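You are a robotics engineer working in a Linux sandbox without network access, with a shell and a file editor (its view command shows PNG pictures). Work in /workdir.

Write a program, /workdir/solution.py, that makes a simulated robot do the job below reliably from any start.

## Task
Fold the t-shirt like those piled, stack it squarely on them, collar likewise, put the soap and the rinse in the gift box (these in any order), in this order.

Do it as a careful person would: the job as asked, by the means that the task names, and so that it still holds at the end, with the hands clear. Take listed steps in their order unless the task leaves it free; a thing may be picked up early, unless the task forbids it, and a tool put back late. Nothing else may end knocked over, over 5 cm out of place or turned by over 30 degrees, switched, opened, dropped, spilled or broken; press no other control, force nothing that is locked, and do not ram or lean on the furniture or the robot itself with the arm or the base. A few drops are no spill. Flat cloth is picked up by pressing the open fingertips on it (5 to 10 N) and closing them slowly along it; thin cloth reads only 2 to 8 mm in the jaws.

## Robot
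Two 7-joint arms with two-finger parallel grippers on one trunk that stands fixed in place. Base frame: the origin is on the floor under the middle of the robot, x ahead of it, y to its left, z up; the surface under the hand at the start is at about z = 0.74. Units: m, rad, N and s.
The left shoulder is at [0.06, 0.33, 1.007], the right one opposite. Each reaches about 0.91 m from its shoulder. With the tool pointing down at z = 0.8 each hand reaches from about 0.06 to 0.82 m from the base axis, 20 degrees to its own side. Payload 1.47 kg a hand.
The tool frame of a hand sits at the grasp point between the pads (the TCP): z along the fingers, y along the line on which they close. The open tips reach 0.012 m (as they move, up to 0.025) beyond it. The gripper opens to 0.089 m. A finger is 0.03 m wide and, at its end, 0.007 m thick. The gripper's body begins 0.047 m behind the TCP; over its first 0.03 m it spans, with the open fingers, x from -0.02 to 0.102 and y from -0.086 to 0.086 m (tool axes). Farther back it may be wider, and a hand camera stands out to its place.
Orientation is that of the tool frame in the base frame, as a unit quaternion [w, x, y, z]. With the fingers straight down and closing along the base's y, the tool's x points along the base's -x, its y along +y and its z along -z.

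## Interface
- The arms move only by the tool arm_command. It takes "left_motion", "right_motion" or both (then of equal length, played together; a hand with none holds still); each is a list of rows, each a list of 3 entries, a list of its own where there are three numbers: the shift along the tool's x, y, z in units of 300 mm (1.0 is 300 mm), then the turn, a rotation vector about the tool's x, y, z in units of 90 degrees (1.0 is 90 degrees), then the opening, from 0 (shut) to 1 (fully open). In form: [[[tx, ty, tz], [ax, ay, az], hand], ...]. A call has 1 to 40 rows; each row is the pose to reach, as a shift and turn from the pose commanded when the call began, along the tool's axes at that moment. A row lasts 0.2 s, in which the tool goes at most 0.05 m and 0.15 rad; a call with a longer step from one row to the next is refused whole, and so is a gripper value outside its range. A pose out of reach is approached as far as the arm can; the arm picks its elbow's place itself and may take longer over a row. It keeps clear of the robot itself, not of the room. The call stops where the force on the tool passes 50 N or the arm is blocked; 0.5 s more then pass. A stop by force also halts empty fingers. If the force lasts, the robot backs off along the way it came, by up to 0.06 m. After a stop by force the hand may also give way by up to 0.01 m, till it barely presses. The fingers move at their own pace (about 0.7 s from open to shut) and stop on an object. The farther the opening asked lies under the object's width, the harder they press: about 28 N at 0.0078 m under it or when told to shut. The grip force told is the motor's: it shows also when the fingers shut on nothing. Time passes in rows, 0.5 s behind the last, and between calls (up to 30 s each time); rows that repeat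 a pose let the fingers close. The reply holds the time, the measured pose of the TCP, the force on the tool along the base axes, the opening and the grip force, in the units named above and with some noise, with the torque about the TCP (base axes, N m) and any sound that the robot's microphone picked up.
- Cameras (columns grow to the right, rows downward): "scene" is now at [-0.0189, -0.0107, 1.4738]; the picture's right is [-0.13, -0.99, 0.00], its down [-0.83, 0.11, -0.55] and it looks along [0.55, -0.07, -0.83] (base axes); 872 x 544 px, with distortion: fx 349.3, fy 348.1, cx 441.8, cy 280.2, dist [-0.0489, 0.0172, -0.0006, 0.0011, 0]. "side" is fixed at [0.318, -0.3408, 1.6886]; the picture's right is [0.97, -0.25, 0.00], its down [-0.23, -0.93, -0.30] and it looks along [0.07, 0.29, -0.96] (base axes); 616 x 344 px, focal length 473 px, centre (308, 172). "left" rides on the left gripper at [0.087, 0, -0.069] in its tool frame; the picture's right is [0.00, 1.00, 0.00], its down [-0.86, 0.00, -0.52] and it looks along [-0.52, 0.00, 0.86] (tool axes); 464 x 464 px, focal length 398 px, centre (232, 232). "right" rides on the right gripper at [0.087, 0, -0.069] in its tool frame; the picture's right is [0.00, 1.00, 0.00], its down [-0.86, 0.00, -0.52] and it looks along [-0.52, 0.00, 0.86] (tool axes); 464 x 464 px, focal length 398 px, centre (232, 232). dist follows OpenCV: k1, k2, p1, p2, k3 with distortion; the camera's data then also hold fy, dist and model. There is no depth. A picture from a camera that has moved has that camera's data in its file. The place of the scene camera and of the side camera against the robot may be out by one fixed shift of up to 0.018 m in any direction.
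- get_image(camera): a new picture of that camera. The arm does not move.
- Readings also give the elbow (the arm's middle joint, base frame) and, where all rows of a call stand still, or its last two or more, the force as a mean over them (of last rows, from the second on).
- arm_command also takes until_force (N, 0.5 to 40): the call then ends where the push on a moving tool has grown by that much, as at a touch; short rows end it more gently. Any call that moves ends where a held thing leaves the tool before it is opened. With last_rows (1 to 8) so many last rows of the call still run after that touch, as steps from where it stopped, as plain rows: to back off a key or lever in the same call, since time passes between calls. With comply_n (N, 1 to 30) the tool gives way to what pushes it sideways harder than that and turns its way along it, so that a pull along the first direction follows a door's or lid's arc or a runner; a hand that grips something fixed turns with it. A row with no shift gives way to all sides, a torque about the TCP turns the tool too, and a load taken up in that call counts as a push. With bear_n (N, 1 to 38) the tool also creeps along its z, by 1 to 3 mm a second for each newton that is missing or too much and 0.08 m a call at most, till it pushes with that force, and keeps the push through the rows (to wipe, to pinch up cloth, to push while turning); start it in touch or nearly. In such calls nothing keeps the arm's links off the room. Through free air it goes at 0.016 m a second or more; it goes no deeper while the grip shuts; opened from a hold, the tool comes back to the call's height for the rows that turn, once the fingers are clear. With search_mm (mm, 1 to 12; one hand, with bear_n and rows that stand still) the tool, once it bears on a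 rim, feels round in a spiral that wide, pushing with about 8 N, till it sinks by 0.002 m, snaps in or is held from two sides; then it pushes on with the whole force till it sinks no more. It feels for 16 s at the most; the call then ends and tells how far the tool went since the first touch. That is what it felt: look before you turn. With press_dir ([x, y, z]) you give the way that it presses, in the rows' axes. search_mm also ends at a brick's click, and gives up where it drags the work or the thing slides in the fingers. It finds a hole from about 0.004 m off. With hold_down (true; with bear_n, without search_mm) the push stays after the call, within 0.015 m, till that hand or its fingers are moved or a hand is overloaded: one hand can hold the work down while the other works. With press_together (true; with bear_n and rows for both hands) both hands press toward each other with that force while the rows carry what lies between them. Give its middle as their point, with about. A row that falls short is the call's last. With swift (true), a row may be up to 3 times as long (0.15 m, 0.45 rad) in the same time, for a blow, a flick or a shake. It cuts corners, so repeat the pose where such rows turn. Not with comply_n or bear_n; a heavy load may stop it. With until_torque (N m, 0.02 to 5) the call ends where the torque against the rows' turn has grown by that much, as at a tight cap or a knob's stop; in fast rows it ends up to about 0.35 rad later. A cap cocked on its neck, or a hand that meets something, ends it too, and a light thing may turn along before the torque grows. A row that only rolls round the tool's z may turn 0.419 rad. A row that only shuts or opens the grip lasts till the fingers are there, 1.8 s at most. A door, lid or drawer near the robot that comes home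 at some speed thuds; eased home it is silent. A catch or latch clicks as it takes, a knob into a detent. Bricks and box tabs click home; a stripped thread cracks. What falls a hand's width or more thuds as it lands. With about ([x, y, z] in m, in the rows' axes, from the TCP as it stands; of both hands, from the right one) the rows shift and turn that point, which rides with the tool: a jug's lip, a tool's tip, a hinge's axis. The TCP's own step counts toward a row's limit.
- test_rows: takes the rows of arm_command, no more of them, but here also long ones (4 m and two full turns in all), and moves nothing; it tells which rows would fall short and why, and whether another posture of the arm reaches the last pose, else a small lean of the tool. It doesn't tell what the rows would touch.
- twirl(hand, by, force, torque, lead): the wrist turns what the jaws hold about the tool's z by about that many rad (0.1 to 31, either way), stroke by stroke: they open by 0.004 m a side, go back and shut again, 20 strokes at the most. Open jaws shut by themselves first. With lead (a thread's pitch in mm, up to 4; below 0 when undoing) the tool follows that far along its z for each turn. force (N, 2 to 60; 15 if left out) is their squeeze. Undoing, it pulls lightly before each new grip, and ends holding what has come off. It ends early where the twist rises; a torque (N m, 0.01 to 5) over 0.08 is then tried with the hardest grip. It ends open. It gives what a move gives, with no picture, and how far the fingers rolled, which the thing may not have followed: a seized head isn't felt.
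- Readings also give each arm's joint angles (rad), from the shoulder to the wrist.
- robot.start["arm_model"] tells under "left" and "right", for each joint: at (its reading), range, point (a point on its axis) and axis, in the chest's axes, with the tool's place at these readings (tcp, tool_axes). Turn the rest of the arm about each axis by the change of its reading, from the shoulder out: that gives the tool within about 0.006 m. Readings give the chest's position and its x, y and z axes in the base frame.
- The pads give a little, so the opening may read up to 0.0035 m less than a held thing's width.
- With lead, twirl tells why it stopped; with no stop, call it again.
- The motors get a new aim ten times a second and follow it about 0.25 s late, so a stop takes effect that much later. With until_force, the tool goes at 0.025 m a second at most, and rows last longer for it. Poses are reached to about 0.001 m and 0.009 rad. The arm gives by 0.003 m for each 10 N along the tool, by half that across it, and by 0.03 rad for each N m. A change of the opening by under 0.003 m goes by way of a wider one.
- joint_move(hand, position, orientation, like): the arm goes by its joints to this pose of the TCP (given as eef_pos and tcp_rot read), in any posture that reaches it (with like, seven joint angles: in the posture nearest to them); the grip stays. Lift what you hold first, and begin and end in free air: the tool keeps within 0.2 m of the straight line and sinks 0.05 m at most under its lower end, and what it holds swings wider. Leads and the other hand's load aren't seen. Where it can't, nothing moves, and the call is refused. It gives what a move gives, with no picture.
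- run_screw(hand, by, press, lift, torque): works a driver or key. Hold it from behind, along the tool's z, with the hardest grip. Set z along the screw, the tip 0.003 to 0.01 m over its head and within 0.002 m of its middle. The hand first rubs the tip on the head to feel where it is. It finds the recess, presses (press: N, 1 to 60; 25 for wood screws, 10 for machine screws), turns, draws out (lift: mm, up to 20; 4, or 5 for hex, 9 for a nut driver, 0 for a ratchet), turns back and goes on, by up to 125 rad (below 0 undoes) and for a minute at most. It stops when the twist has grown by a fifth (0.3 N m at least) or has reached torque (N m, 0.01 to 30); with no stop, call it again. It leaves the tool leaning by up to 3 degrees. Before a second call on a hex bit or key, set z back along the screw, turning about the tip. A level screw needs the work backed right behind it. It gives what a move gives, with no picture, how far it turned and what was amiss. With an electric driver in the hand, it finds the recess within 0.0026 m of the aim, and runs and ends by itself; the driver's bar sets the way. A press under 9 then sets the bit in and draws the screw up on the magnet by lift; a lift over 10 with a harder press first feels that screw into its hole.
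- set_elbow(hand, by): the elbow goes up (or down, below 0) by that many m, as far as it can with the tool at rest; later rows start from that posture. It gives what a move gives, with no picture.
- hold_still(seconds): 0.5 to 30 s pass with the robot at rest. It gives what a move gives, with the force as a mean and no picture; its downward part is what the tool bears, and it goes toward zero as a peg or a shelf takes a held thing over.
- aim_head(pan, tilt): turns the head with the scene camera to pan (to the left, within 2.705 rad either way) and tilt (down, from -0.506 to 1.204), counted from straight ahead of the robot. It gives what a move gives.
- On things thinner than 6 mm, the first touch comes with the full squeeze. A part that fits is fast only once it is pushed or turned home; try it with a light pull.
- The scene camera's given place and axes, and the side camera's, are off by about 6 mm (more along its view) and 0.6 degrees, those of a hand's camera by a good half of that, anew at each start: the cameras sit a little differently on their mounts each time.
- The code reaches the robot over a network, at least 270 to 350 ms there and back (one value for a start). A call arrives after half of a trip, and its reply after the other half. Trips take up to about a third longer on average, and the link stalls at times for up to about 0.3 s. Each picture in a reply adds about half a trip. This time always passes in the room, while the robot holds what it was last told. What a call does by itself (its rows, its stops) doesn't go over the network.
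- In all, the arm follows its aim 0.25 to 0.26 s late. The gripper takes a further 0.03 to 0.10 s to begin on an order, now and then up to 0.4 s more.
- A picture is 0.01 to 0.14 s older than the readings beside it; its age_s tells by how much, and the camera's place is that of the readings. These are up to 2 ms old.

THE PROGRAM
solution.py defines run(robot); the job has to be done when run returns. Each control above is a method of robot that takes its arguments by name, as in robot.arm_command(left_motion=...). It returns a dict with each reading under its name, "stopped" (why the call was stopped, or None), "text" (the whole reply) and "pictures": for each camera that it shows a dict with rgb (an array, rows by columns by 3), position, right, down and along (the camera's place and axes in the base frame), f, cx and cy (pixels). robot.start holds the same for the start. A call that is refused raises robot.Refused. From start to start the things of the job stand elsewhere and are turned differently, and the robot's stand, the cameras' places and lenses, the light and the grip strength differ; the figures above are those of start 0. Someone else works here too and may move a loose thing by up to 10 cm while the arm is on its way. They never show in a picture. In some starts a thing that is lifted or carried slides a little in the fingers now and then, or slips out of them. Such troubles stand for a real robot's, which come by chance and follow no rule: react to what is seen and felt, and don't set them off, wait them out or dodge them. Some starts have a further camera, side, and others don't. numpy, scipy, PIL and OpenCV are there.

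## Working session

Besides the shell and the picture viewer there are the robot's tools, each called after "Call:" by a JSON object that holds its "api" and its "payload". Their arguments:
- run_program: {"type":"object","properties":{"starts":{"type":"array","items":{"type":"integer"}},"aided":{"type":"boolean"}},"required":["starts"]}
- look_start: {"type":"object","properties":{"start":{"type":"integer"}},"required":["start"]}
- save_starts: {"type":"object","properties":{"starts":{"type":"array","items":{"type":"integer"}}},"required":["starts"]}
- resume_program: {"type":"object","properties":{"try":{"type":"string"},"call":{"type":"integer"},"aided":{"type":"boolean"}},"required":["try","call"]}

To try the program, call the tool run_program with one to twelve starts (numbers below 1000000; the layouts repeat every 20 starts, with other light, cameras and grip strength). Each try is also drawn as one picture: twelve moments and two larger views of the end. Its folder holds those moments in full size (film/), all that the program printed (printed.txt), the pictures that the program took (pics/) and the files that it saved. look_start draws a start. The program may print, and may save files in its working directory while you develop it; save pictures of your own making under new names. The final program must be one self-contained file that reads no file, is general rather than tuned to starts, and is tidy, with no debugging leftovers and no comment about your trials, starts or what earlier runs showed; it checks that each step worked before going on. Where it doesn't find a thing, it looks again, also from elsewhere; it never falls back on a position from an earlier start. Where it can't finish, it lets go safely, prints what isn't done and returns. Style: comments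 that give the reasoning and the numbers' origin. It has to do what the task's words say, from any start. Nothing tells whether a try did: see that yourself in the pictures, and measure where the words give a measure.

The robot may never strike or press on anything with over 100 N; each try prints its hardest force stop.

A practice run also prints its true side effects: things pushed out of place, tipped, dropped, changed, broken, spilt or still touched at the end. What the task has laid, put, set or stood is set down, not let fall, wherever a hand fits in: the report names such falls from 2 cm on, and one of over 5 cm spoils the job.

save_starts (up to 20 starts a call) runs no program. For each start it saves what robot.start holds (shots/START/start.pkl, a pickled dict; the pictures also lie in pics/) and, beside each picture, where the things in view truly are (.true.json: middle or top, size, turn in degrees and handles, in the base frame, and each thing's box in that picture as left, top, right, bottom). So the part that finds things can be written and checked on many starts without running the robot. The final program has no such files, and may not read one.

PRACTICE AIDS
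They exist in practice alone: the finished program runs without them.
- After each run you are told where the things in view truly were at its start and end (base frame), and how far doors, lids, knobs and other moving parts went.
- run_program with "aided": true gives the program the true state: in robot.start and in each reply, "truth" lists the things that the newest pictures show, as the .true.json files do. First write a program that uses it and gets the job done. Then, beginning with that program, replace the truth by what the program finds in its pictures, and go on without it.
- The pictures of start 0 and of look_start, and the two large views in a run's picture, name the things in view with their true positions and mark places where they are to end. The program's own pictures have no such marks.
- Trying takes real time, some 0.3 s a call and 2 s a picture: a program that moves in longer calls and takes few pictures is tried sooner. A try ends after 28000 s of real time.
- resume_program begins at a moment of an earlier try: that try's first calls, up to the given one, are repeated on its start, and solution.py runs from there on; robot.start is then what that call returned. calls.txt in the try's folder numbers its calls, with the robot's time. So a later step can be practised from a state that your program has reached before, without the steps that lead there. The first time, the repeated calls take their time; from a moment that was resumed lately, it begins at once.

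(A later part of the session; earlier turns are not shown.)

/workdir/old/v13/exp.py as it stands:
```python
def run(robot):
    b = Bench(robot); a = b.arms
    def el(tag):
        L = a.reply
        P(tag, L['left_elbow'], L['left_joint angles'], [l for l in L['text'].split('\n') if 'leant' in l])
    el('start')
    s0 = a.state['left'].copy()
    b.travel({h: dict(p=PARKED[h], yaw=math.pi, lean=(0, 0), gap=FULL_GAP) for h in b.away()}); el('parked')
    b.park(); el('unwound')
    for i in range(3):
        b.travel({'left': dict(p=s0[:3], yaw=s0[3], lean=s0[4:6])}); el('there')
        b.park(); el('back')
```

```bash
cd /workdir && cat src/e_bench.py src/f_gifts.py
```

```text
# ---------------------------------------------------------------- getting about and looking

PARKED = {'left': [0.66, 0.42, 1.0], 'right': [0.66, -0.42, 1.0]}
EASY_POSTURE = [0, 0.2, 0, 1.5, 0, 1.3, 0]
CAMERA_IN_TOOL, CAMERA_SLANT = np.array([0.087, 0, -0.069]), 0.54
HIGH, LOW = 0.58, 0.32
LOOKOUTS = np.array([(0.5, -0.33), (0.55, 0), (0.5, 0.33), (0.65, -0.45), (0.4, -0.15), (0.65, 0.4)])
FINDERS = {'gift box': find_box, 'rinse': find_rinse, 'soap': find_soap}
X = {}


class Bench:
    """The robot at its table, with what it has seen there."""

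    def __init__(self, robot):
        self.robot, self.arms = robot, Arms(robot)
        self.gains, self.things = {}, {}
        self.edge = self.lane = self.beside_box = self.box_home = None

    def blocks(self, *without):
        return [block for name, block in self.things.items() if name not in without]

    def lane_beside(self, box):
        """From and to which y the table is free between the box and the pile, whose board stands out a little."""
        return box.corners()[:, 1].max(), self.things['pile'].corners(0.015)[:, 1].min()

    def routes(self, way):
        """Ways to the goals, the plainest first: up, across and down. One hand may fly higher, go first, or turn apart."""
        hands = list(way)
        orders = [[hands]] + [[[a], [b]] for a, b in itertools.permutations(hands, 2)]
        for lift, turning, order, upper in itertools.product((0, 0.08, 0.16), ('with', 'before', 'after'), orders, hands):
            def aloft(hand, point):
                # Rising toward the shoulder keeps a far hand within reach.
                rise = max(TABLE + HOVER + lift * (hand == upper) - point[2], 0)
                return point + rise * xyz(0.25 * unit(SHOULDER[hand][:2] - point[:2]), 1)
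            ups = {h: dict(p=aloft(h, self.arms.tip(h))) for h in hands if self.arms.tip(h)[2] < TABLE + HOVER - 0.01}
            downs = {h: dict(p=way[h]['p']) for h in hands if way[h]['p'][2] < TABLE + HOVER + lift * (h == upper)}
            flight = {h: {**way[h], 'p': aloft(h, np.array(way[h]['p'], float))} for h in hands}
            turns = {h: dict(yaw=flight[h].pop('yaw')) for h in hands if turning != 'with'}
            groups = [hands] if lift == 0 else [[upper], [h for h in hands if h != upper]]
            legs = ([(ups, group) for group in groups] + [(turns, hands)] * (turning == 'before') + [(flight, group) for group in order]
                    + [(turns, hands)] * (turning == 'after') + [(downs, group) for group in groups[::-1]])
            yield [{'step': 0.075 if goals is flight else 0.035, **{h: goals[h] for h in group if h in goals}}
                   for goals, group in legs if goals.keys() & set(group)]

    def travel(self, way):
        """A brisk move through free air, by the first route that is safe, or else the safest."""
        best = (math.inf, None)
        for route in self.routes(way):
            best = cheapest([best, (self.arms.hazard(route), route)])
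            if best[0] == 0:
                break
        if best[0] > 0: log('hazard', round(best[0], 3), len(best[1]))
        return all(self.arms.move(leg, swift=True, tag='travel') for leg in best[1])

    def away(self, hands=HANDS):
        return [hand for hand in hands if norm(self.arms.tip(hand) - PARKED[hand]) > 0.02]

    def park(self, hands=HANDS):
        """Takes the hands to their sides, and unwinds an arm whose upper arm has rolled far from its middle."""
        for _ in range(4):
            if self.away(hands):
                self.travel({h: dict(p=PARKED[h], yaw=math.pi, lean=(0, 0), gap=FULL_GAP) for h in self.away(hands)})
        if self.away(hands):
            raise Trouble('the arms cannot get clear')
        for hand in hands:
            if abs(self.arms.reply[hand + '_joint angles'][2]) > 0.5:
                self.arms.unwind(hand, EASY_POSTURE)

    def approach(self, way):
        """Travels to the way's goals; by way of the parking places if the arms could meet."""
        if len(set(self.away()) | set(way)) == 2 or any(abs(self.arms.reply[h + '_joint angles'][2]) > 1 for h in way):
            self.park()
        return self.travel(way)

    def picture(self, camera):
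        cam = dict(self.robot.get_image(camera=camera)['pictures'][camera])
        for key in ('position', 'right', 'down', 'along'):
            cam[key] = np.array(cam[key], float)
        gain = white_balance(cam['rgb'])
        if gain is not None:
            self.gains[camera] = gain
        cam['gain'] = self.gains.get(camera, np.ones(3))
        return cam

    @staticmethod
    def hand_for(xy):
        return 'left' if xy[1] > 0.1 else 'right'

    def look_down(self, xy, height=HIGH, hand=None, z=TABLE):
        """A picture from straight over a place, or from as near to that as the hand reaches."""
        hand = hand or self.hand_for(xy)
        toward = unit(SHOULDER[hand][:2] - xy)
        for back in np.arange(0, 0.5, 0.02):
            lean = np.array([CAMERA_SLANT, 0]) - toward * math.atan2(back, height)
            tip = xyz(xy + back * toward, z + height) + attitude(math.pi, lean) @ ([0, 0, TIP] - CAMERA_IN_TOOL)
            if arm_shape(hand, tip, math.pi, lean[None], FULL_GAP)[1][0] < MAX_STRETCH:
                break
        self.approach({hand: dict(p=tip, yaw=math.pi, lean=lean, gap=FULL_GAP)})
        return self.picture(hand)

    def locate(self, name):
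        """Finds a thing from close above; where it is not at its last place, from high over the table first."""
        finder, thing = FINDERS[name], self.things.get(name)
        for lookout in [None] + ([thing.centre] if thing else []) + list(LOOKOUTS):
            if lookout is not None:
                thing = finder(self.look_down(lookout), lookout, 0.33)
            for _ in range(3):
                if thing is None:
                    break
                aim = thing.centre
                thing = finder(self.look_down(aim, LOW), aim, 0.16)
                if thing and norm(thing.centre - aim) < 0.02:
                    self.things[name] = thing
                    log('located', name, thing)
                    return thing
        raise Trouble(f'the {name} is not to be seen')

    def overview(self, z):
        """The whole table from the head, with all dyed cloth marked."""
        self.park()
        view = View(self.picture('scene'), (0.55, 0), 0.7, z, 0.004)
        if not view.dyed().any():
            raise Trouble('no t-shirt is to be seen')
        view.set_cloth(view.dyed())
        return view

    def stock_pose(self, cam, centre, z):
        view = View(cam, centre, 0.26, z)
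        if not view.dyed().any():
            return Pose(centre, 0, FRONT, math.inf)
        view.set_cloth(view.dyed())
        return STOCK.find(view, (FRONT,))

    def locate_pile(self):
        """The top shirt's place and collar; its height follows from the parallax between two views."""
        z, aims = TABLE + 0.06, [self.things['pile'].centre] if 'pile' in self.things else []
        for aim in aims + [None] + list(LOOKOUTS[::-1]):
            if aim is None:
                aim = STOCK.find(self.overview(z), (FRONT,)).at(STOCK.anchor)
            cams = [self.look_down(aim + [0, side], 0.5, 'left' if aim[1] > -0.1 else 'right') for side in (0.07, -0.07)]
            poses = [self.stock_pose(cam, aim, z) for cam in cams]
            if max(pose.misfit for pose in poses) < 0.2:
                seen = np.array([xyz(pose.at(STOCK.anchor), z) for pose in poses])
                heights = np.arange(TABLE, TABLE + 0.16, 0.001)
                points = np.array([[slide(cam, point, h) for cam, point in zip(cams, seen)] for h in heights])
                centre = points[np.argmin(norm(points[:, 0] - points[:, 1]))].mean(0)
                angle = heading(poses[0].ev + poses[1].ev) + STOCK_SKEW
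                self.things['pile'] = Block(centre, angle, FOLDED + 0.01, centre[2] + 0.005)
                log('pile', self.things['pile'], poses)
                return self.things['pile']
        raise Trouble('the pile is not to be seen')

    def survey(self):
        self.robot.aim_head(pan=0, tilt=0.95)
        self.arms.move(each(HANDS, z=1.05, yaw=math.pi))
        self.locate_pile()
        # The cutting mat lies along the table's near edge, 0.02 m from it.
        view = View(self.look_down(np.array([0.45, 0]), hand='left'), (0.45, 0))
        self.edge = view.grid[opened(greenish(view.rgb), 2), 0].min() - 0.02
        for name in FINDERS:
            self.locate(name)
        aim = self.things['gift box'].centre + [0.1, -0.14]
        self.beside_box = View(self.look_down(aim), aim)
        rag = find_rag(self.beside_box)
        if rag:
            self.things['rag'] = rag
        log('survey', self.edge, self.things)
# ---------------------------------------------------------------- soap and rinse

BOX_WALL, BOX_FLOOR = 0.003, TABLE + 0.013
NARROW_LANE, WIDE_LANE = 0.42, 0.465


class Gift:
    """The soap or the rinse, handled by one hand."""

    def __init__(self, bench, name):
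        self.bench, self.arms, self.name = bench, bench.arms, name
        self.hand = self.size = self.foot = None
        self.attempts = 0

    def held(self):
        return self.size[1] - 0.008 < self.arms.gap(self.hand) < self.size[1] + 0.006

    def move(self, **goal):
        return self.arms.move({self.hand: goal}, step=0.03, tag=self.name)

    def feel_down(self, near, lowest):
        """Lowers the hand until it touches, slowly from the height near on, and tells the height reached."""
        self.arms.move({self.hand: dict(z=near), 'step': 0.005}, {self.hand: dict(z=lowest), 'step': 0.0015}, until_force=2.5, tag='feel')
        return self.arms.tip(self.hand)[2]

    def withdraw(self, gap):
        self.move(gap=gap)
        self.move(z=TABLE + 0.14)

    def best_hold(self, thing, height):
        """The way to the thing, the opening, and the thing's size across and along the closing line."""
        others, holds = self.bench.blocks(self.name), [(thing.angle + math.pi / 2, thing.size, 0)]
        if self.name == 'soap':
            holds.append((thing.angle, thing.size[::-1], 0.6))
        elif thing.size[0] == thing.size[1]:
            holds = [(closing, thing.size, 0) for closing in np.arange(8) * math.pi / 8]
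        options = []
        for (closing, size, extra), (slack, risk) in itertools.product(holds, ((0.022, 0), (0.013, 0.3))):
            gap = size[1] + slack
            cost, ways, _ = plan([[Stop(xyz(thing.centre, height), closing, pinch=True, gap=gap)]], others, (self.hand,))
            fingers = Block(thing.centre, closing, (gap + 0.014, 0.03), height).corners()
            rim = np.vstack([np.linspace(*fingers[:2], 3), np.linspace(*fingers[2:], 3)])
            room = min(block.distance(rim).min() for block in others)
            options.append((cost + extra + risk + 100 * max(0.012 - room, 0), ways[0], gap, size))
        return cheapest(options)[1:]

    def pick(self):
        thing = self.bench.things[self.name]
        self.hand, tall = self.bench.hand_for(thing.centre), thing.top > TABLE + 0.06
        self.foot = 0.028 if tall else 0.004
        way, gap, self.size = self.best_hold(thing, TABLE + self.foot)
        self.bench.approach(amended(way, z=TABLE + 0.13, gap=gap))
        # Someone may have moved it while the hand was on its way.
        again = FINDERS[self.name](self.bench.picture(self.hand), thing.centre, 0.08)
        if again is None or norm(again.centre - thing.centre) > 0.014:
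            log('moved', again)
            return False
        self.move(z=thing.top + 0.008)
        # Flat things are gripped just above what they lie on, be it the table or a board.
        low = self.feel_down(*((TABLE + self.foot,) * 2 if tall else (TABLE + 0.012, TABLE - 0.008)))
        if low < thing.top - 0.012:
            self.move(z=low + (0 if tall else TIP - tip_reach(gap) + self.foot))
            self.move(gap=0)
            if self.held():
                return True
        self.withdraw(gap)
        return False

    def carry(self, xy, closing):
        """Takes the thing over xy without tilting it, as low as what lies on the way allows."""
        start, others = self.arms.state[self.hand].copy(), self.bench.blocks(self.name)
        path = np.linspace(start[:2], xy, 20)
        z = max([TABLE + 0.02] + [block.top for block in others if block.distance(path).min() < 0.055]) + 0.018 + self.foot
        goal = xyz(xy, TABLE + 0.01 + self.foot)

        def lean(yaw):
            return norm(start[4:6]) * along(heading(start[4:6]) + yaw - start[3])

        def cost(yaw):
            return twist(self.hand, goal, yaw) + strain(self.hand, goal, yaw, lean(yaw)[None], self.size[1], others)[1][0]
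        yaws = np.linspace(start[3], min(closing + math.pi * np.arange(-3.5, 5), key=cost), 6)
        swing = [{self.hand: dict(p=xyz(place, z), yaw=yaw, lean=lean(yaw))} for place, yaw in zip(np.linspace(start[:2], xy, 6), yaws)]
        arrived = self.arms.move(*swing, step=0.03, tag='carry')
        self.bench.things[self.name].centre = self.arms.tip(self.hand)[:2]
        return arrived and self.held()

    def set_down(self, ground, fussy=False):
        """Lowers the thing until it bears, and lets go; if fussy, not where it bears too high up."""
        rest, start = ground + self.foot, self.arms.tip(self.hand)[2]
        if self.held() and self.feel_down(rest + 0.008, rest - 0.025) > rest + 0.016 and fussy and self.held():
            self.move(z=start)
            return False
        self.withdraw(self.size[1] + 0.01)
        return True

    def free_place(self, *zones):
        """A spot of bare table near the gift box that is out of the zones, within easy reach and roomy for the hand."""
        view, other = self.bench.beside_box, self.bench.things['rinse' if self.name == 'soap' else 'soap']
        bare = np.pad(closed(opened(bare_table(view), 2), 5), 1).astype(np.uint8)
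        room = cv2.distanceTransform(bare, cv2.DIST_L2, 5)[1:-1:4, 1:-1:4].ravel() * view.res
        spots = view.grid[::4, ::4].reshape(-1, 2)
        flaws = [5 * (0.05 - room), np.abs(norm(spots - SHOULDER[self.bench.hand_for(view.centre)][:2]) - 0.47) - 0.18,
                 (0.11 - other.distance(spots)) / 2] + [0.065 - block.distance(spots) for block in self.bench.blocks(self.name) + list(zones)]
        return spots[np.argmin(norm(spots - self.bench.things['gift box'].centre) + 15 * np.maximum(flaws, 0).sum(0))]

    def put_down_at(self, spot):
        if self.held():
            self.carry(spot, self.arms.state[self.hand][3] + math.pi / 2)
        self.set_down(TABLE)

    def put_aside(self, *zones):
        """Takes the thing out of the zones that the shirt and the box will sweep."""
        for _ in range(4):
            spot = self.free_place(*zones)
            here, there = np.min([zone.distance([self.bench.things[self.name].centre, spot]) for zone in zones], 0)
            if here > min(0.03, there - 0.02):
                return
            if self.pick():
                self.put_down_at(spot)
            self.bench.locate(self.name)

    def place_in(self, box):
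        """The place and closing line in the box that leave most room round the thing and the opening fingers."""
        length, width = self.size
        rim = np.array([(a * length / 2, b * width / 2) for a in (-1, 0, 1) for b in (-1, 1)]
                       + [(a * 0.015, b * (width / 2 + 0.014)) for a in (-1, 0, 1) for b in (-1, 1)])
        inside = [block for block in self.bench.blocks(self.name, 'gift box') if box.distance(block.centre) < 0]
        steps = np.arange(-0.05, 0.051, 0.002)
        offsets = np.array(list(itertools.product(steps, steps)))
        options = []
        for turn in (math.pi / 2, 0):
            ev = along(box.angle + turn)
            points = (box.centre + offsets @ box.axes)[:, None] + rim @ np.array([ev, left_of(ev)])
            room = np.min([-box.distance(points) - BOX_WALL] + [block.distance(points) for block in inside], 0).min(1)
            # The first thing goes toward a corner, to leave the other half free. It takes the side away from the mat,
            # since a box that overhangs its board would tip and slide under a load at the other end.
            merit = room if inside else np.minimum(room, 0.009) - offsets @ np.copysign([0.1, 0.03], box.axes[:, 1])
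            options.append((merit.max(), offsets[merit.argmax()], box.angle + turn + math.pi / 2))
        _, offset, closing = max(options, key=lambda option: option[0])
        return box.centre + offset @ box.axes, closing

    def box_stays(self, box):
        """Whether the brown that the hand's camera sees past the fingers still lies within the box's outline."""
        view = View(self.bench.picture(self.hand), box.centre, 0.2, RIM)
        brown = opened(cardboard(view), 3)
        log('box stays', brown.sum(), view.covered_by(box, 0.008)[brown].mean())
        return brown.sum() > 200 and view.covered_by(box, 0.008)[brown].mean() > 0.93

    def packed(self):
        return self.bench.things['gift box'].distance(self.bench.things[self.name].corners(-0.008)).max() < -BOX_WALL

    def pack(self):
        """Tries once to put the thing in the gift box; if the box has moved or is in the way, it goes beside it."""
        box, spot = self.bench.things['gift box'], self.free_place()
        self.attempts += 1
        if self.pick() and not (self.carry(*self.place_in(box)) and self.box_stays(box) and self.set_down(BOX_FLOOR, fussy=True)):
            self.put_down_at(spot)


def box_berth(bench):
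    """Where the gift box is to stand during the folding: in its place, or as near to it as leaves the shirt a lane."""
    box, view = bench.things['gift box'], bench.beside_box
    if np.ptp(bench.lane_beside(box)) > NARROW_LANE:
        return box
    table = cv2.convexHull(view.grid[opened(bare_table(view) | greenish(view.rgb), 6)].astype(np.float32))
    options = [(math.inf, box)]
    for shift in itertools.product(np.arange(-0.2, 0.21, 0.01), np.arange(-0.25, -0.02, 0.01)):
        moved = Block(box.centre + shift, box.angle, box.size, box.top)
        if (moved.corners()[:, 0].min() > bench.edge + 0.02 and all(cv2.pointPolygonTest(table, tuple(c), True) > 0.01 for c in moved.corners())
                and all(min(moved.distance(b.corners()).min(), b.distance(moved.corners()).min()) > 0.02 for b in bench.blocks(*FINDERS))):
            options.append((norm(shift) + 5 * max(WIDE_LANE - np.ptp(bench.lane_beside(moved)), 0), moved))
    return cheapest(options)[1]


def move_box(bench, goal):
    """Carries the empty gift box by the middle of one wall, until a fresh picture shows it at the goal."""
    arms = bench.arms
    for _ in range(4):
        box = bench.locate('gift box')
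        if norm(goal - box.centre) < 0.015:
            return True
        options, others = [], bench.blocks('gift box')
        for axis, side in itertools.product((0, 1), (-1, 1)):
            wall = box.centre + side * box.axes[axis] * (box.size[axis] - BOX_WALL) / 2
            track = [Stop(xyz(xy, TABLE + 0.022), heading(box.axes[axis]), pinch=True, gap=0.03) for xy in (wall, wall + goal - box.centre)]
            cost, ways, hands = plan([track], others)
            room = min(block.distance(stop.point) for block in others for stop in track)
            # A long wall is nearer to the box's middle, so the box sags less.
            options.append((cost + 100 * max(0.04 - room, 0) + (axis == 0), ways[0], hands[0]))
        _, way, hand = cheapest(options)
        path = np.linspace(box.centre, goal, 8)
        lift = max([0.02] + [block.top - TABLE + 0.015 for block in others if block.distance(path).min() < box.size[0] / 2 + 0.01])
        bench.approach(amended(way, z=TABLE + 0.13, gap=0.03))
        arms.move({hand: dict(z=RIM + 0.012)}, tag='box')
        if arms.move(way, step=0.005, until_force=4, tag='box') and arms.move({hand: dict(gap=0)}, tag='box'):
            arms.move({hand: dict(by=[0, 0, lift])}, {hand: dict(by=xyz(goal - box.centre, 0))}, step=0.02, tag='box')
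            arms.move({hand: dict(z=TABLE + 0.035)}, {hand: dict(z=TABLE + 0.008), 'step': 0.002}, step=0.005, until_force=2.5, tag='box')
        arms.move({hand: dict(gap=0.02)}, tag='box')
        arms.move({hand: dict(z=TABLE + 0.14)}, tag='box')
    return False


def fill_box(bench, gifts):
    """Packs until fresh pictures show all gifts in the box; one that failed twice lets the other go first."""
    for attempts_left in range(10, -1, -1):
        for name in FINDERS:
            bench.locate(name)
        missing = [gift for gift in gifts if not gift.packed()]
        if not missing:
            return
        if attempts_left:
            min(missing, key=lambda gift: gift.attempts // 2).pack()
    raise Trouble(' and '.join(gift.name for gift in missing) + ' would not go into the gift box')
```

```bash
cd /workdir && sed -n 1,250p src/g_shirt.py
```

```text
# ---------------------------------------------------------------- handling the shirt

PINCH_GAP, CARRY_GAP = 0.04, 0.05
GRIP_SPACING = 0.136
PACKET_HEIGHT = 0.018


class Shirt:
    def __init__(self, bench):
        self.bench, self.arms = bench, bench.arms
        self.spot, self.last_grips, self.trailing, self.face = None, [], None, None
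        self.misses = self.hangs_due = 0

    # ---- seeing

    def loose_cloth(self, view):
        """The largest piece of dyed cloth beside the pile, or None."""
        mask = view.dyed() & ~view.covered_by(self.bench.things['pile'], 0.01) & ~view.covered_by(self.bench.things['rinse'])
        parts = blobs(opened(mask & (view.grid[..., 0] > self.bench.edge - 0.05), 1))
        return parts[0] if parts and parts[0].sum() * view.res ** 2 > 0.013 else None

    def look(self, height=HIGH):
        """A view from above with the shirt's outline, taken again until the shirt is well within it."""
        for _ in range(4):
            if self.spot is None:
                view = self.bench.overview(TABLE + 0.02)
                cloth = self.loose_cloth(view)
                self.spot = np.array([self.bench.edge + 0.25, 0]) if cloth is None else view.grid[cloth].mean(0)
            view = View(self.bench.look_down(self.spot, height, 'left' if self.spot[1] > -0.2 else 'right'), self.spot)
            cloth = self.loose_cloth(view)
            if cloth is None:
                self.spot, height = None, HIGH
                continue
            view.set_cloth(cloth)
            middle = (view.outline.min(0) + view.outline.max(0)) / 2
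            off, self.spot = norm(middle - self.spot), middle
            if off < 0.04 or (off < 0.12 and not (grown(cloth, 2) & ~view.seen).any()):
                log('view', view)
                return view
        raise Trouble('the t-shirt is not to be seen')

    def room(self, points):
        """How far points are from the table's edge and the things on it, less the bulge of a finger's links."""
        points = np.asarray(points)
        return np.min([points[..., 0] - self.bench.edge + 0.015] + [block.distance(points) - 0.02 for block in self.bench.blocks()], 0)

    def best_lie(self):
        """Where the shirt is to be folded: on its front, in the middle of the lane, with the collar toward the robot.

        Folded in half from there it heads like the pile. Its hem goes as far out as the hands work well."""
        right, left = self.bench.lane
        spare = max((left - right - 0.54) / 2, 0)
        middle = (left + right) / 2
        return Pose((np.clip(self.bench.edge + 0.475, 0.72, 0.81) + HEM_V, middle - np.clip(middle, -spare, spare)), math.pi, BACK)

    def middle(self):
        return np.array([self.bench.edge + 0.24, self.best_lie().origin[1]])

    def work_zone(self):
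        return Block(self.best_lie().at((0, -0.04)), 0, (0.58, 0.47), TABLE)

    # ---- gripping

    def deeper(self):
        """After a pinch that missed, the next one goes a little farther in from the cloth's rim."""
        return 0.007 * (self.misses % 3)

    def pinch(self, way, gap=PINCH_GAP, thick=0.004, force=6):
        """Presses the open fingertips on the cloth at the way's points and closes them; lets go if that fails."""
        hands = list(way)
        floor = max(goal['p'][2] for goal in way.values()) - (TIP - tip_reach(gap))
        self.misses += 1
        self.bench.park()
        if not self.bench.travel(amended(way, z=floor + LOW_HOVER, gap=gap)):
            return False
        self.arms.move(each(hands, z=floor + thick + 0.005), until_force=5, tag='touch')
        above = max(self.arms.tip(hand)[2] for hand in hands) - floor
        if above < thick + 0.03:
            press = {**each(hands), 'rows': 2 + math.ceil(max(above, 0) / 0.005)}
            if self.arms.move(press, each(hands, gap=0), bear_n=force, tag='pinch') and self.holding(hands) == hands:
                self.misses = 0
                return True
        self.let_go(hands, gap)
        return False

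    def holding(self, hands):
        return [hand for hand in hands if 0.001 < self.arms.gap(hand) < 0.025]

    def haul(self, *ways, **options):
        """Moves with the cloth in hand; after a stop that left all grips whole, goes on from the nearest way."""
        hands = [hand for hand in HANDS if hand in ways[0]]
        if not self.arms.move(*ways, **options) and self.holding(hands) == hands:
            nearest = np.argmin([sum(norm(way[h]['p'] - self.arms.tip(h)) for h in hands) for way in ways])
            if not self.arms.move(*ways[nearest:], **options):
                return False
        return self.holding(hands) == hands

    def let_go(self, hands, gap=PINCH_GAP):
        self.arms.move(each(hands, gap=gap), each(hands, by=[0, 0, 0.035]), tag='release')

    def sweep_off(self, way):
        """Lets go of a rim and leaves for the way's goals, outward first: that smooths the cloth out instead of plucking it up."""
        outward = {h: dict(by=xyz(0.6 * (goal['p'] - self.arms.tip(h)), 0.004), lean=goal['lean']) for h, goal in way.items()}
        self.arms.move(each(way, gap=0.028), outward, way, tag='sweep')

    def give_up_hold(self, hands):
        """After a slip or a snag: lets the cloth that is still held down toward the middle of the free table."""
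        held = self.holding(hands)
        if held:
            self.bench.park([hand for hand in hands if hand not in held])
            shift = self.middle() - np.mean([self.arms.tip(hand)[:2] for hand in held], 0)
            self.arms.move(each(held, by=xyz(shift / 2, 0)),
                           {h: dict(p=xyz(self.arms.tip(h)[:2] + shift, TABLE + 0.04)) for h in held}, tag='give up')
        self.let_go(held or hands)
        self.spot, self.trailing, self.last_grips = None, None, []

    # ---- spreading

    def hang_and_lay(self, grips, closings, span, layouts, square=None):
        """Picks the cloth up at two points, pulls it taut between the hands and lays it out; None if out of reach.

        A layout is (heading of the line from the first grip to the second, path of their middle, extra cost).
        The path begins where the cloth hangs and ends where the hands have left it."""
        grips = np.array(grips)
        middle, line, apart = grips.mean(0), heading(grips[1] - grips[0]), norm(grips[1] - grips[0])
        slack = min(apart, span - 0.03)
        options = [(IMPOSSIBLE,)]
        for goal, path, extra in sorted(layouts, key=lambda layout: layout[2]):
            if extra > cheapest(options)[0]:
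                break
            turn = wrap(goal - line)
            ends = [c + turn + (0 if square is None else wrap(line + square - c, math.pi)) for c in closings]
            tracks = []
            for side, grip, start, end in zip((-0.5, 0.5), grips, closings, ends):
                track = [Stop(xyz(grip, TABLE + 0.002), start, pinch=True, gap=PINCH_GAP), Stop(xyz(grip, TABLE + 0.1), start)]
                for s, rise in ((0.3, 0.6), (0.65, 0.95), (1, 1)):
                    place = middle + s * (path[0][:2] - middle) + side * (apart + s * (slack - apart)) * along(line + s * turn)
                    track.append(Stop(xyz(place, TABLE + rise * (path[0][2] - TABLE)), start + s * (end - start)))
                tracks.append(track + [Stop(p + xyz(side * span * along(goal), 0), end) for p in path[1:]])
            cost, ways, hands = plan(tracks, self.bench.blocks())
            options.append((cost + extra, ways, hands, goal, path))
        log('lay plan', [round(o[0], 1) for o in options[1:]])
        if cheapest(options)[0] >= IMPOSSIBLE:
            return None
        _, ways, hands, goal, path = cheapest(options)
        self.last_grips, self.trailing = list(grips), None
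        if not self.pinch(ways[0]):
            return False
        outward = dict(zip(hands, (xyz(-along(goal), 0), xyz(along(goal), 0))))
        if self.haul(*ways[1:5], tag='lift'):
            self.arms.move({h: dict(by=outward[h] * (span + 0.02 - slack) / 2) for h in hands}, until_force=2.0, tag='stretch')
            # The hands stop a little late, so they give 0.008 m back.
            reached = min((self.arms.tip(hands[1]) - self.arms.tip(hands[0])) @ outward[hands[1]] - 0.008, span)
            rest = [{h: {**way[h], 'p': way[h]['p'] + outward[h] * (reached - span) / 2} for h in hands} for way in ways[5:]]
            if len(self.holding(hands)) == 2 and self.haul(*rest[:-1], tag='lay'):
                self.last_grips, self.trailing = [self.arms.tip(h)[:2] for h in hands], unit((path[0] - path[-1])[:2])
                self.spot = path[-2][:2] + 0.18 * self.trailing
                self.sweep_off(rest[-1])
                return True
        self.give_up_hold(hands)
        return False

    def crosswise(self, path, extras):
        """Layouts across the table. The path holds (y from the middle, height); extras maps (heading, side) to a cost."""
        limit = np.ptp(self.bench.lane) / 2 - 0.035
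        return [(goal, [xyz(self.middle() + [ahead, side * min(y, limit)], TABLE + z) for y, z in path + ((path[-1][0], 0.045),)],
                 extra + 10 * abs(ahead)) for (goal, side), extra in extras.items() for ahead in (0, -0.025, 0.05)]

    def tips(self, view):
        """Grips just inside the cloth's corners that a hand can get at: (point, closing line, bluntness)."""
        inset = 0.015 + self.deeper()
        return [(point + inset * inward, heading(left_of(inward)), blunt) for point, inward, blunt in sharp_tips(view)
                if self.room(point + inset * inward) > 0.025]

    def shake_out(self, view):
        """Hangs the shirt by two of its corners and lays it across the table, to bring the hem to light."""
        def merit(pair):
            (a, _, blunt_a), (b, _, blunt_b) = pair
            if not self.last_grips:
                return norm(a - b) - 0.5 * (blunt_a + blunt_b)
            # Once the shirt is drawn out, neighbouring corners open it; opposite ones only make a rope of it.
            sideways = (view.outline - a) @ left_of(unit(b - a))
            again = all(norm(np.array(self.last_grips) - point).min() < 0.06 for point in (a, b))
            return min(norm(a - b), 0.3) - 0.5 * (blunt_a + blunt_b) - 1.5 * min(sideways.max(), -sideways.min()) - 0.15 * again
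        pairs = [pair for pair in itertools.combinations(self.tips(view), 2) if norm(pair[0][0] - pair[1][0]) > 0.11]
        layouts = self.crosswise(((-0.18, 0.33), (-0.1, 0.29), (0.18, 0.12), (0.15, 0.012)),
                                 dict.fromkeys(itertools.product((0, math.pi), (-1, 1)), 0))
        for pair in sorted(pairs, key=merit, reverse=True)[:4]:
            log('tips', pair)
            grips, closings, _ = zip(*pair)
            if self.hang_and_lay(grips, closings, 0.32, layouts) is not None:
                return
        self.draw_out(view)

    def draw_out(self, view):
        """Hangs the shirt by one point: the corner that hung lowest last time, else the sharpest, else where there is room."""
        tail = np.zeros(2) if self.trailing is None else self.trailing
        tips = sorted(self.tips(view), key=lambda tip: 0.2 * tip[2] - tip[0] @ tail)
        inner = view.grid[opened(view.cloth, 4)]
        for point, closing, _ in tips[:3] + [(inner[np.argmax(self.room(inner))], closing, 0) for closing in (0, math.pi / 2)]:
            if self.hang_from(xyz(point, TABLE + 0.002), closing):
                return
        raise Trouble('the t-shirt is out of reach')

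    def hang_from(self, grip, closing):
        """Lifts the shirt by one point, jerks it open and draws it out aslant over the lane; False if out of reach."""
        near, far, options = self.bench.edge + 0.03, min(self.bench.edge + 0.53, 0.79), []
        for side in (-0.1, 0.1):
            start, end = np.array([near, self.middle()[1] - side]), np.array([far, self.middle()[1] + side])
            path = [xyz(start, TABLE + 0.56), xyz(start, TABLE + 0.5), xyz(end, TABLE + max(0.52 - norm(end - start), 0.04)), xyz(end, TABLE + 0.015)]
            track = [Stop(grip, closing, pinch=True, gap=PINCH_GAP), Stop(xyz((grip[:2] + start) / 2, TABLE + 0.35), closing)]
            options.append(plan([track + [Stop(point, closing) for point in path]], self.bench.blocks()) + (start, end))
        cost, ways, hands, start, end = cheapest(options)
        log('hang', grip, round(cost, 1), hands)
        if cost >= IMPOSSIBLE:
            return False
        if self.pinch(ways[0], thick=0.015):
            jerks = [{**amended(ways[2], by=[0, 0, drop]), 'step': 0.12} for drop in (-0.12, 0, -0.12, 0)]
            if self.haul(*ways[1:3], tag='lift') and self.arms.move(*jerks, swift=True, tag='shake') and self.haul(*ways[3:], tag='lay'):
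                self.let_go(hands)
                self.spot, self.trailing, self.last_grips = (start + end) / 2, unit(start - end), []
                self.hangs_due = max(self.hangs_due - 1, 0)
            else:
                self.give_up_hold(hands)
        return True

    def lay_by_hem(self, corners):
        """Hangs the shirt by the ends of its hem close to the robot and draws it out over the table, front down.

        One finger goes beside the hem, so that the cloth hangs from its very rim and may trail either way."""
        lie = self.best_lie()
        log('hem', corners, lie)
        path = [xyz(np.maximum(lie.at((0, HEM_V + 0.028 + v)), (0.195, -1)), TABLE + z)
                for v, z in ((0.52, 0.47), (0.47, 0.40), (0.10, 0.05), (0, 0.01), (-0.04, 0.045))]
        # If the arms would cross, a quarter turn comes first; it ends with the far corner on the side of the hand that needs it.
        layouts = [(heading(lie.eu), path, 0)] + self.crosswise(((0, 0.45), (-0.14, 0.38), (-0.14, 0.22), (0, 0.05), (0.14, 0.012)),
                                                                {(0, 1): 20, (math.pi, -1): 20})
        return self.hang_and_lay([point + 0.022 * inward + (0.012 + self.deeper()) * up for point, inward, up in corners],
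                                 [heading(up) for _, _, up in corners], 0.285, layouts, square=math.pi / 2)

    def open_hem(self, view, body):
        """The hem's corners, if the lower part of the shirt lies open enough to tell them."""
        guesses = [(SKIRT.refine(view, body), 0.3)] if body.misfit < 0.3 else []
        guesses.append((SKIRT.find(view), 0.22))
        if self.trailing is not None:
            # What trailed behind the hands is most likely the hem, so a poorer match will do there.
            guesses.append((SKIRT.find(view, toward=heading(-self.trailing)), 0.32))
        log('hem guesses', guesses)
        for pose, limit in guesses:
            corners = hem_corners(view, pose)
```

```bash
cd /workdir && sed -n 251,500p src/g_shirt.py; cat src/h_run.py src/dev.py src/exp.py
```

```text
            if (pose.misfit < limit and 0.22 < norm(corners[0][0] - corners[1][0]) < 0.37
                    and all(self.room(point + 0.025 * inward + 0.012 * up) > 0.022 for point, inward, up in corners)):
                return corners
        return None

    def in_place(self, view, body):
        """Whether the shirt lies at the best lie with a straight hem; a hem that is turned up a little does no harm."""
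        lie, hem = self.best_lie(), np.array([extent(view, body, 1, u)[0] for u in (-0.11, 0, 0.11)])
        off = lie.uv(body.at((0, hem[1]))) - (0, HEM_V)
        log('in place', hem, off)
        return (body.face == BACK and abs(wrap(body.angle - lie.angle)) < 0.3 and np.abs(off).max() < 0.055
                and hem.max() < -0.19 and body.at((0, COLLAR_V))[0] > self.bench.edge - 0.02)

    def spread(self):
        """Works on the shirt until it lies flat on its front at the best lie; returns the view and the pose."""
        hem_lays = 0
        for _ in range(X.get('lays', 20)):
            view = self.look()
            body = BODY.find(view)
            log('fit', body, view.cloth.sum() * view.res ** 2)
            if body.misfit < 0.06 + 0.02 * hem_lays and self.in_place(view, body):
                return view, body
            corners = self.open_hem(view, body)
            laid = self.lay_by_hem(corners) if corners and self.misses < 3 else None
            if laid is not None:
                hem_lays, self.trailing, self.hangs_due = hem_lays + laid, None, 0
                continue
            # A rope stays one between two hands. What hangs lowest from one hand is a true corner, so two such hangs undo it.
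            if self.last_grips and rectangle(view.outline, TABLE).size[1] < 0.18:
                self.hangs_due = 2
            (self.draw_out if self.hangs_due else self.shake_out)(view)
        raise Trouble('the t-shirt would not lie flat')

    # ---- folding

    def fold_track(self, edge, end, land, gap):
        """The Stops that take the cloth's rim at edge, with one finger beside it, and lay it on the point end."""
        way, inset = unit(end - edge), gap / 2 - 0.006
        travel = max(norm(end - edge) - 2 * inset - 0.002, 0.045)
        start, closing = edge + inset * way, heading(way)
        track = [Stop(xyz(start, TABLE + 0.002), closing, pinch=True, gap=gap, tilt=0.045)]
        for angle in np.linspace(0, math.pi, 6)[1:]:
            # A flattened arc keeps the cloth slack, so that the part on the table is not dragged.
            s = ((1 - math.cos(angle)) / 2 + angle / math.pi) / 2
            height = 0.004 + land * s + 0.39 * math.sin(angle) * travel
            track.append(Stop(xyz(start + s * travel * way, TABLE + height), closing))
        return track + [Stop(track[-1].point + xyz(0.04 * way, 0.033), closing, gap=0.028)]

    def fold_over(self, choices, gap, thick, force):
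        """Makes the cheapest of the folds (tracks, extra cost)."""
        options = [(IMPOSSIBLE, None, None, -1)]
        for i, (tracks, extra) in enumerate(sorted(choices, key=lambda choice: choice[1])):
            if extra < cheapest(options)[0]:
                cost, ways, hands = plan(tracks, self.bench.blocks())
                options.append((cost + extra, ways, hands, extra))
        cost, ways, hands, extra = cheapest(options)
        log('fold plan', round(cost, 2), 'extra', extra, hands)
        if ways and self.pinch(ways[0], gap, thick, force):
            if self.haul(*ways[1:-1], tag='fold'):
                return self.sweep_off(ways[-1])
            # After a slip the other hand goes to the nearer end of its arc.
            self.arms.move(min(amended(ways[0], z=TABLE + 0.012), ways[-2],
                               key=lambda goal: sum(norm(goal[h]['p'] - self.arms.tip(h)) for h in hands)), tag='rescue')
            self.let_go(hands)

    def loose_rim(self, view, pose, side, beyond, best, shifts):
        """A grip (u, v) near v = best where one side of the shirt reaches beyond a line, or None.

        Where the rim lies too near to the box or the pile, the grip moves along it or in from it."""
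        trials = [(2 * inside + abs(shift) - 2 * side * u, (u - side * inside, best + shift))
                  for shift in shifts for u in [extent(view, pose, 0, best + shift)[int(side > 0)]] for inside in np.arange(0, 0.08, 0.005)]
        places = np.array([place for _, place in sorted(trials)])
        free = places[(side * places[:, 0] > beyond) & (self.room(pose.at(places - [side * 0.014, 0])) > 0.03)]
        return tuple(free[0]) if len(free) else None

    def fold_side(self, view, pose, side, crease):
        """Folds one side in at u = side * crease, by the sleeve and near the hem, and again what still stands out by much."""
        def track(rim):
            return self.fold_track(pose.at(rim), pose.at((2 * side * crease - rim[0], rim[1])), 0.008, gap)
        for turn, margin in enumerate((0.022, 0.022, 0.03, 0.04, 0.04)):
            uv, gap = pose.uv(view.outline), PINCH_GAP + 2 * self.deeper()
            low = uv[np.argmax(np.where(uv[:, 1] < -0.12, side * uv[:, 0] - 1.3 * uv[:, 1], -9)), 1] + 0.022
            high = np.clip(uv[np.argmax(np.where(np.abs(uv[:, 1] - 0.06) < 0.08, side * uv[:, 0], -9)), 1] - 0.012, 0.02, 0.10)
            sleeve = self.loose_rim(view, pose, side, crease + margin, high, np.arange(-0.06, 0.061, 0.006))
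            hems = [(rim, 40 * up) for up in (0, 0.025, 0.05, 0.075)
                    for rim in [self.loose_rim(view, pose, side, crease + margin, low + up, np.arange(0, 0.025, 0.006))] if rim]
            # Where both hands do not fit, the hem goes first, since that leaves the sleeve lying flat for its own grip.
            choices = [([track(hem)], (30 if turn else 15) + extra) for hem, extra in hems]
            if sleeve:
                choices += [([track(sleeve)], 20)] + [([track(hem), track(sleeve)], extra) for hem, extra in hems]
            if not choices:
                break
            log('rims', np.round(hems[0][0], 3) if hems else None, sleeve and np.round(sleeve, 3), crease)
            self.fold_over(choices, gap, 0.004, 6)
            view = self.look()
            report(view, pose, 'side')
        return view

    def fold_half(self, view, pose):
        """Lays the collar end on the hem end, which turns the front up; less far where the arms would fall short."""
        for _ in range(4):
            across = np.median([extent(view, pose, 0, v) for v in (0.04, 0.08, 0.11)], 0)
            # The stiff collar slips from a pinch, so the hands grip beside it.
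            middle, best = across.mean(), np.clip(np.ptp(across) - 0.045, 0.124, 0.15)
            target = np.median([extent(view, pose, 0, v).mean() for v in (-0.2, -0.16, -0.12)])
            hem, neck = extent(view, pose, 1, middle, 0.07)
            if neck - hem < 0.32:
                break
            mirror, gap, choices = min(2 * (neck - FOLDED[0]), hem + neck), X.get('hg', 0.056) + 2 * self.deeper(), []
            for short, spacing in itertools.product((0, 0.015, 0.03, 0.05), (best, GRIP_SPACING)):
                shoulders = [(middle + u, extent(view, pose, 1, middle + u, 0.003)[1]) for u in (-spacing / 2, spacing / 2)]
                choices.append(([self.fold_track(pose.at((u, v)), pose.at((u - middle + target, mirror - v + short)), 0.014, gap)
                                 for u, v in shoulders], 150 * short + 1.5 * (spacing != best)))
            self.fold_over(choices, gap, 0.009, 8)
            self.spot = pose.at((0, -0.13))
            view = self.look(0.5)
            report(view, pose, 'half')
        return view

    def fold(self, leeway):
        """Folds the shirt in thirds and then in half; returns the packet, or None if it is not like the stock."""
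        view, pose = self.spread()
        report(view, pose, 'flat')
        half = FOLDED[1] / 2

        def right_crease():
            return -np.median([extent(view, pose, 0, v)[0] for v in (-0.2, -0.12, -0.04, 0.04, 0.1)])
        view = self.fold_side(view, pose, -1, half)
        # The fold may have dragged the shirt; its open half tells where it lies now.
        shifted = LEFT_HALF.refine(view, pose)
        log('shifted', shifted)
        if shifted.misfit < 0.25:
            pose = shifted
        view = self.fold_side(view, pose, 1, np.clip(FOLDED[1] - right_crease(), half - 0.015, half + 0.005))
        view = self.fold_side(view, pose, -1, max(right_crease(), half - 0.005))
        view = self.fold_half(view, pose)
        return self.packet(view, leeway)

    def packet(self, view, leeway):
        """The folded shirt as a Block headed toward its collar, if size, shape and face are those of the stock."""
        face, outline = STOCK.find(view, (FRONT,)), rectangle(view.outline, TABLE + PACKET_HEIGHT)
        angle = face.angle + wrap(outline.angle - face.angle, math.pi / 2) / 2
        local = Pose(outline.centre, angle, FRONT)
        across = np.median([extent(view, local, 0, v) for v in np.linspace(-0.08, 0.06, 6)], 0)
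        lengthwise = np.array([np.median([extent(view, local, 1, u)[0] for u in (-0.05, 0, 0.05)]), extent(view, local, 1, 0, 0.07)[1]])
        packet = Block(local.at((across.mean(), lengthwise.mean())), angle, (np.ptp(lengthwise), np.ptp(across)), outline.top)
        stray = packet.distance(view.outline).max()
        log('packet', packet, face, 'stray', stray)
        self.face = face.uv(packet.centre), packet.angle - face.angle
        log('face', self.face)
        flaws = (face.misfit / 0.3, *np.abs(packet.size - FOLDED) / 0.028, stray / 0.025, abs(self.face[0][0]) / 0.025, abs(self.face[1]) / 0.1)
        return packet if max(flaws) < leeway else None

    # ---- stacking

    def plan_carry(self, packet, angle, beyond, short):
        """The hands' ways with the packet, to lie at this heading and so much short of the pile's middle.

        It hangs down so far beyond the pile's far edge before it is drawn back over it."""
        pile, base, inset = self.bench.things['pile'], packet.top - PACKET_HEIGHT, CARRY_GAP / 2 - 0.007
        reach, turn = packet.size[0] - 2 * inset, wrap(angle - packet.angle)
        grip = packet.centre - along(packet.angle) * (packet.size[0] / 2 - inset)
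        goal = pile.centre - along(angle) * (packet.size[0] / 2 - 2 * inset + short - X.get('ahead', 0.008))
        rise = [xyz(grip + along(packet.angle) * reach * d, base + 0.002 + reach * h) for d, h in ((0, 0), (0.08, 0.3), (0.35, 0.8))]
        flight = [xyz(xy, pile.top + reach + 0.045) for xy in np.linspace(grip + 0.6 * reach * along(packet.angle),
                                                                         goal + (reach - 0.008 + beyond) * along(angle), 3)]
        arc = (((reach - 0.008 + beyond) / reach, 0.8), (0.65, 0.65), (0.25, 0.3), (0.08, 0.08)) if beyond else ((0.9, 0.97), (0.6, 0.78), (0.25, 0.42), (0.06, 0.1))
        fall = [xyz(goal + along(angle) * reach * d, pile.top + X.get('drop', 0.02) + reach * h) for d, h in (*arc, (0, 0.02), (-0.09, 0.17))]
        headings = packet.angle + turn * np.array([0, 0, 0, 0, 0.5] + [1] * 7)
        return plan([[Stop(point + xyz(side * GRIP_SPACING * left_of(along(a)), 0), a, *((True, CARRY_GAP, 0.2) if point is rise[0] else ()))
                      for point, a in zip(rise + flight + fall, headings)] for side in (0.5, -0.5)], self.bench.blocks())

    def stack(self, packet):
        """Lifts the packet by the ends of its fold, which keeps it shut and flat, and draws it onto the pile.

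        Where the far hand falls short, the packet is let down directly, then a little askew or short."""
        pile, options = self.bench.things['pile'], [(IMPOSSIBLE, None, None, None)]
        for (beyond, short, extra), skew in itertools.product(((0.03, 0, 0), (0, 0, 4), (0, 0.012, 9)), (0, -0.06, 0.06, -0.12, 0.12)):
            extra += 600 * skew ** 2
            if extra < cheapest(options)[0]:
                cost, ways, hands = self.plan_carry(packet, pile.angle + skew, beyond, short)
                options.append((cost + extra, ways, hands, (beyond, short, skew)))
        cost, ways, hands, what = cheapest(options)
        log('carry plan', round(cost, 2), hands, what)
        if not (ways and self.pinch(ways[0], CARRY_GAP, PACKET_HEIGHT)):
            return False
        if self.haul(*ways[1:6], tag='carry') and self.haul(*ways[6:-1], step=0.03, tag='lay'):
            # The fold is lowered until it bears, but not pressed: the stock slides easily on its board.
            if min(self.arms.force(hand)[2] for hand in hands) < 1.5:
                self.arms.move(each(hands, by=[0, 0, -0.012]), step=0.002, until_force=1.5, tag='settle')
            self.arms.move(each(hands, gap=0.03), each(hands, by=[0, 0, 0.008]), ways[-1], step=0.02, tag='release')
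            return True
        self.give_up_hold(hands)
        return False

    def packet_on_pile(self, packet, leeway):
        """Among the stock the packet has no outline of its own, so its spiral tells where it lies."""
        pile = self.bench.things['pile']
        z = pile.top + PACKET_HEIGHT - 0.005
        view = View(self.bench.look_down(pile.centre, 0.45, z=z), pile.centre, z=z)
        if not view.dyed().any():
            return None
        view.set_cloth(blobs(view.dyed())[0])
        face, (middle, skew) = STOCK.find(view, (FRONT,)), self.face
        laid = Block(face.at(middle), face.angle + skew, packet.size, pile.top + PACKET_HEIGHT)
        stray = np.minimum(pile.distance(view.outline), laid.distance(view.outline)).max()
        log('view', view)
        log('stacked', face, laid, 'off', (laid.centre - pile.centre) @ pile.axes.T, math.degrees(wrap(laid.angle - pile.angle)), 'stray', stray)
        return laid if face.misfit < 0.3 * leeway and stray < 0.025 * leeway else None

    def on_table(self):
        self.spot = None
        return self.loose_cloth(self.bench.overview(TABLE + 0.02)) is not None

    def stack_squarely(self, packet, leeway):
        pile = self.bench.locate_pile()
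        for lenience in (1, 1.25, 1.5):
            laid = self.stack(packet) or packet.top > pile.top
            if self.on_table():
                packet = self.packet(self.look(0.5), leeway)
            else:
                packet = self.packet_on_pile(packet, leeway) if laid else None
                if packet and max(norm(packet.centre - pile.centre) / 0.03, abs(wrap(packet.angle - pile.angle)) / 0.2) < lenience:
                    return True
            if packet is None:
                break
        return False

    def fold_and_stack(self):
        """A fold or a stack that fails the check is shaken open and done again, with a milder check each time."""
        for leeway in X.get('leeways', (1, 1.25, 1.5, 2)):
            if leeway > 1:
                pile, self.trailing, self.hangs_due = self.bench.things['pile'], None, 2
                if not self.on_table():
                    self.hang_from(xyz(pile.centre + 0.07 * pile.axes[0], pile.top), pile.angle)
            packet = self.fold(leeway)
            if packet and self.stack_squarely(packet, leeway):
                return
        raise Trouble('the t-shirt would not come to lie folded on the pile')
# ---------------------------------------------------------------- the job

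def work(robot):
    bench = Bench(robot)
    shirt, soap, rinse = Shirt(bench), Gift(bench, 'soap'), Gift(bench, 'rinse')

    def prepare():
        bench.survey()
        box, berth = bench.things['gift box'], box_berth(bench)
        bench.lane = bench.lane_beside(berth)
        log('berth', bench.lane, berth)
        for gift in (rinse, soap):
            gift.put_aside(shirt.work_zone(), *([] if berth is box else [berth]))
        if berth is not box:
            bench.box_home = box.centre
            move_box(bench, berth.centre)
            bench.lane = bench.lane_beside(bench.things['gift box'])

    def pack():
        if bench.box_home is not None and not move_box(bench, bench.box_home):
            print('The gift box could not be put back in its place.')
        fill_box(bench, [soap, rinse])

    # The soap goes in first: the gripper's body would meet a bottle that stands in the box.
    steps = [('look over the table and make room', prepare), ('fold the t-shirt and stack it on the pile', shirt.fold_and_stack),
             ('put the soap and the rinse in the gift box', pack)]
    if X.get('nocloth'): del steps[1]
    try:
        while steps:
            steps[0][1]()
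            steps.pop(0)
    except (Trouble, robot.Refused) as trouble:
        print(f'Stopped: {trouble}. Not done: ' + '; '.join(name for name, _ in steps) + '.')
    try:
        bench.park()
    except (Trouble, robot.Refused) as trouble:
        print(f'The hands are not parked: {trouble}.')
    return bench
import os, time, pickle
N = int(os.getcwd().split('start')[-1].split('_')[0]) if 'start' in os.getcwd() else 0
T0 = time.time(); NV = [0]
def P(*a):
    with open('log.txt', 'a') as f: print(*a, file=f)
def log(*a):
    if a and isinstance(a[0], Arms):
        s = a[0]; L = s.reply
        def one(h):
            st = s.state[h]; e = arm_shape(h, st[:3], st[3], st[None, 4:6], 0.04)[0][0, -2]
            return f"{h[0]}:{np.round(st[:3],3).tolist()} y={st[3]:.2f} l={np.round(st[4:6],2).tolist()} g={s.gap(h):.4f} F={s.force(h).tolist()} e={norm(e-L[h+'_elbow']):.2f} E={L[h+'_elbow'][1]:.2f},{L[h+'_joint angles'][0]:.1f},{L[h+'_joint angles'][1]:.1f},{L[h+'_joint angles'][2]:.1f}"
        R = {h: a[3].get(h) or [s.state[h]] * len(next(iter(a[3].values()))) for h in HANDS}
        def cl(p, q):
            B = [arm_shape(h, r[:3], r[3], r[None, 4:6], r[6])[0][0] for h, r in zip(HANDS, (p, q))]
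            return (norm(B[0][:, None] - B[1]) - RADII[:, None] - RADII).min()
        c = min(cl(p, q) for p, q in zip(R['left'], R['right']))
        P(f"c={c:.2f}[{time.time()-T0:5.0f}s t={L['t']:.1f}] {a[1]} {'STOP' if L['stopped'] else ''}{' SHORT' if a[2] else ''}", one('left'), one('right'))
        for l in L['text'].split('\n'):
            if l and not any(l.startswith(k) for k in ('t:', 'left_', 'right_', 'chest', 'head pan', 'left joints', 'right joints')): P('   >', l[:200])
    elif a and a[0] == 'view':
        if time.time() - T0 > X.get('limit', 1e9): X['limit'] = 1e9; late = True
        else: late = False
        v = a[1]; im = np.clip(v.rgb, 0, 255).astype(np.uint8).copy()
        cv2.imwrite(f'view{NV[0]:02d}.png', im[..., ::-1]); pickle.dump((v.cam, v.centre, v.z), open(f'view{NV[0]:02d}.pkl', 'wb')); P('view', NV[0], np.round(v.centre, 3)); NV[0] += 1
        if late: raise Trouble('dev time limit')
    else:
        with np.printoptions(precision=3, suppress=True): P(*a)
def report(view, pose, tag):
    log(tag, pose, '\n   u:', {v: np.round(extent(view, pose, 0, v) * 1000).tolist() for v in (-0.24, -0.18, -0.12, -0.06, 0, 0.06, 0.11)},
        '\n   v:', {u: np.round(extent(view, pose, 1, u) * 1000).tolist() for u in (-0.14, -0.07, 0, 0.07, 0.14)})
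def restore(robot, src, upto='flat'):
    import re
    b = Bench(robot); B = lambda c, a, s, t: Block(c, math.radians(a), s, t)
    for l in open(f'/workdir/runs/{src}_start{N}/log.txt'):
        if l.startswith(upto): break
        if l.startswith('survey'): b.edge = float(l.split()[1]); b.things = eval(l[l.index('{'):], dict(Block=B))
        if l.startswith('located'): b.things[l[8:l.index(' Block')]] = eval(l[l.index('Block'):], dict(Block=B))
    b.lane = b.lane_beside(b.things['gift box'])
    s = Shirt(b); s.spot = s.best_lie().at((0, -0.05))
    return b, s
def run(robot):
    X.update(limit=3000)
    b = work(robot)
    if 'pile' in b.things:
        b.look_down(b.things['pile'].centre, 0.45)
        for t in robot.get_image(camera='left').get('truth', []):
            if 't-shirt' in t['name']: P('truth', t)
        b.park()
```

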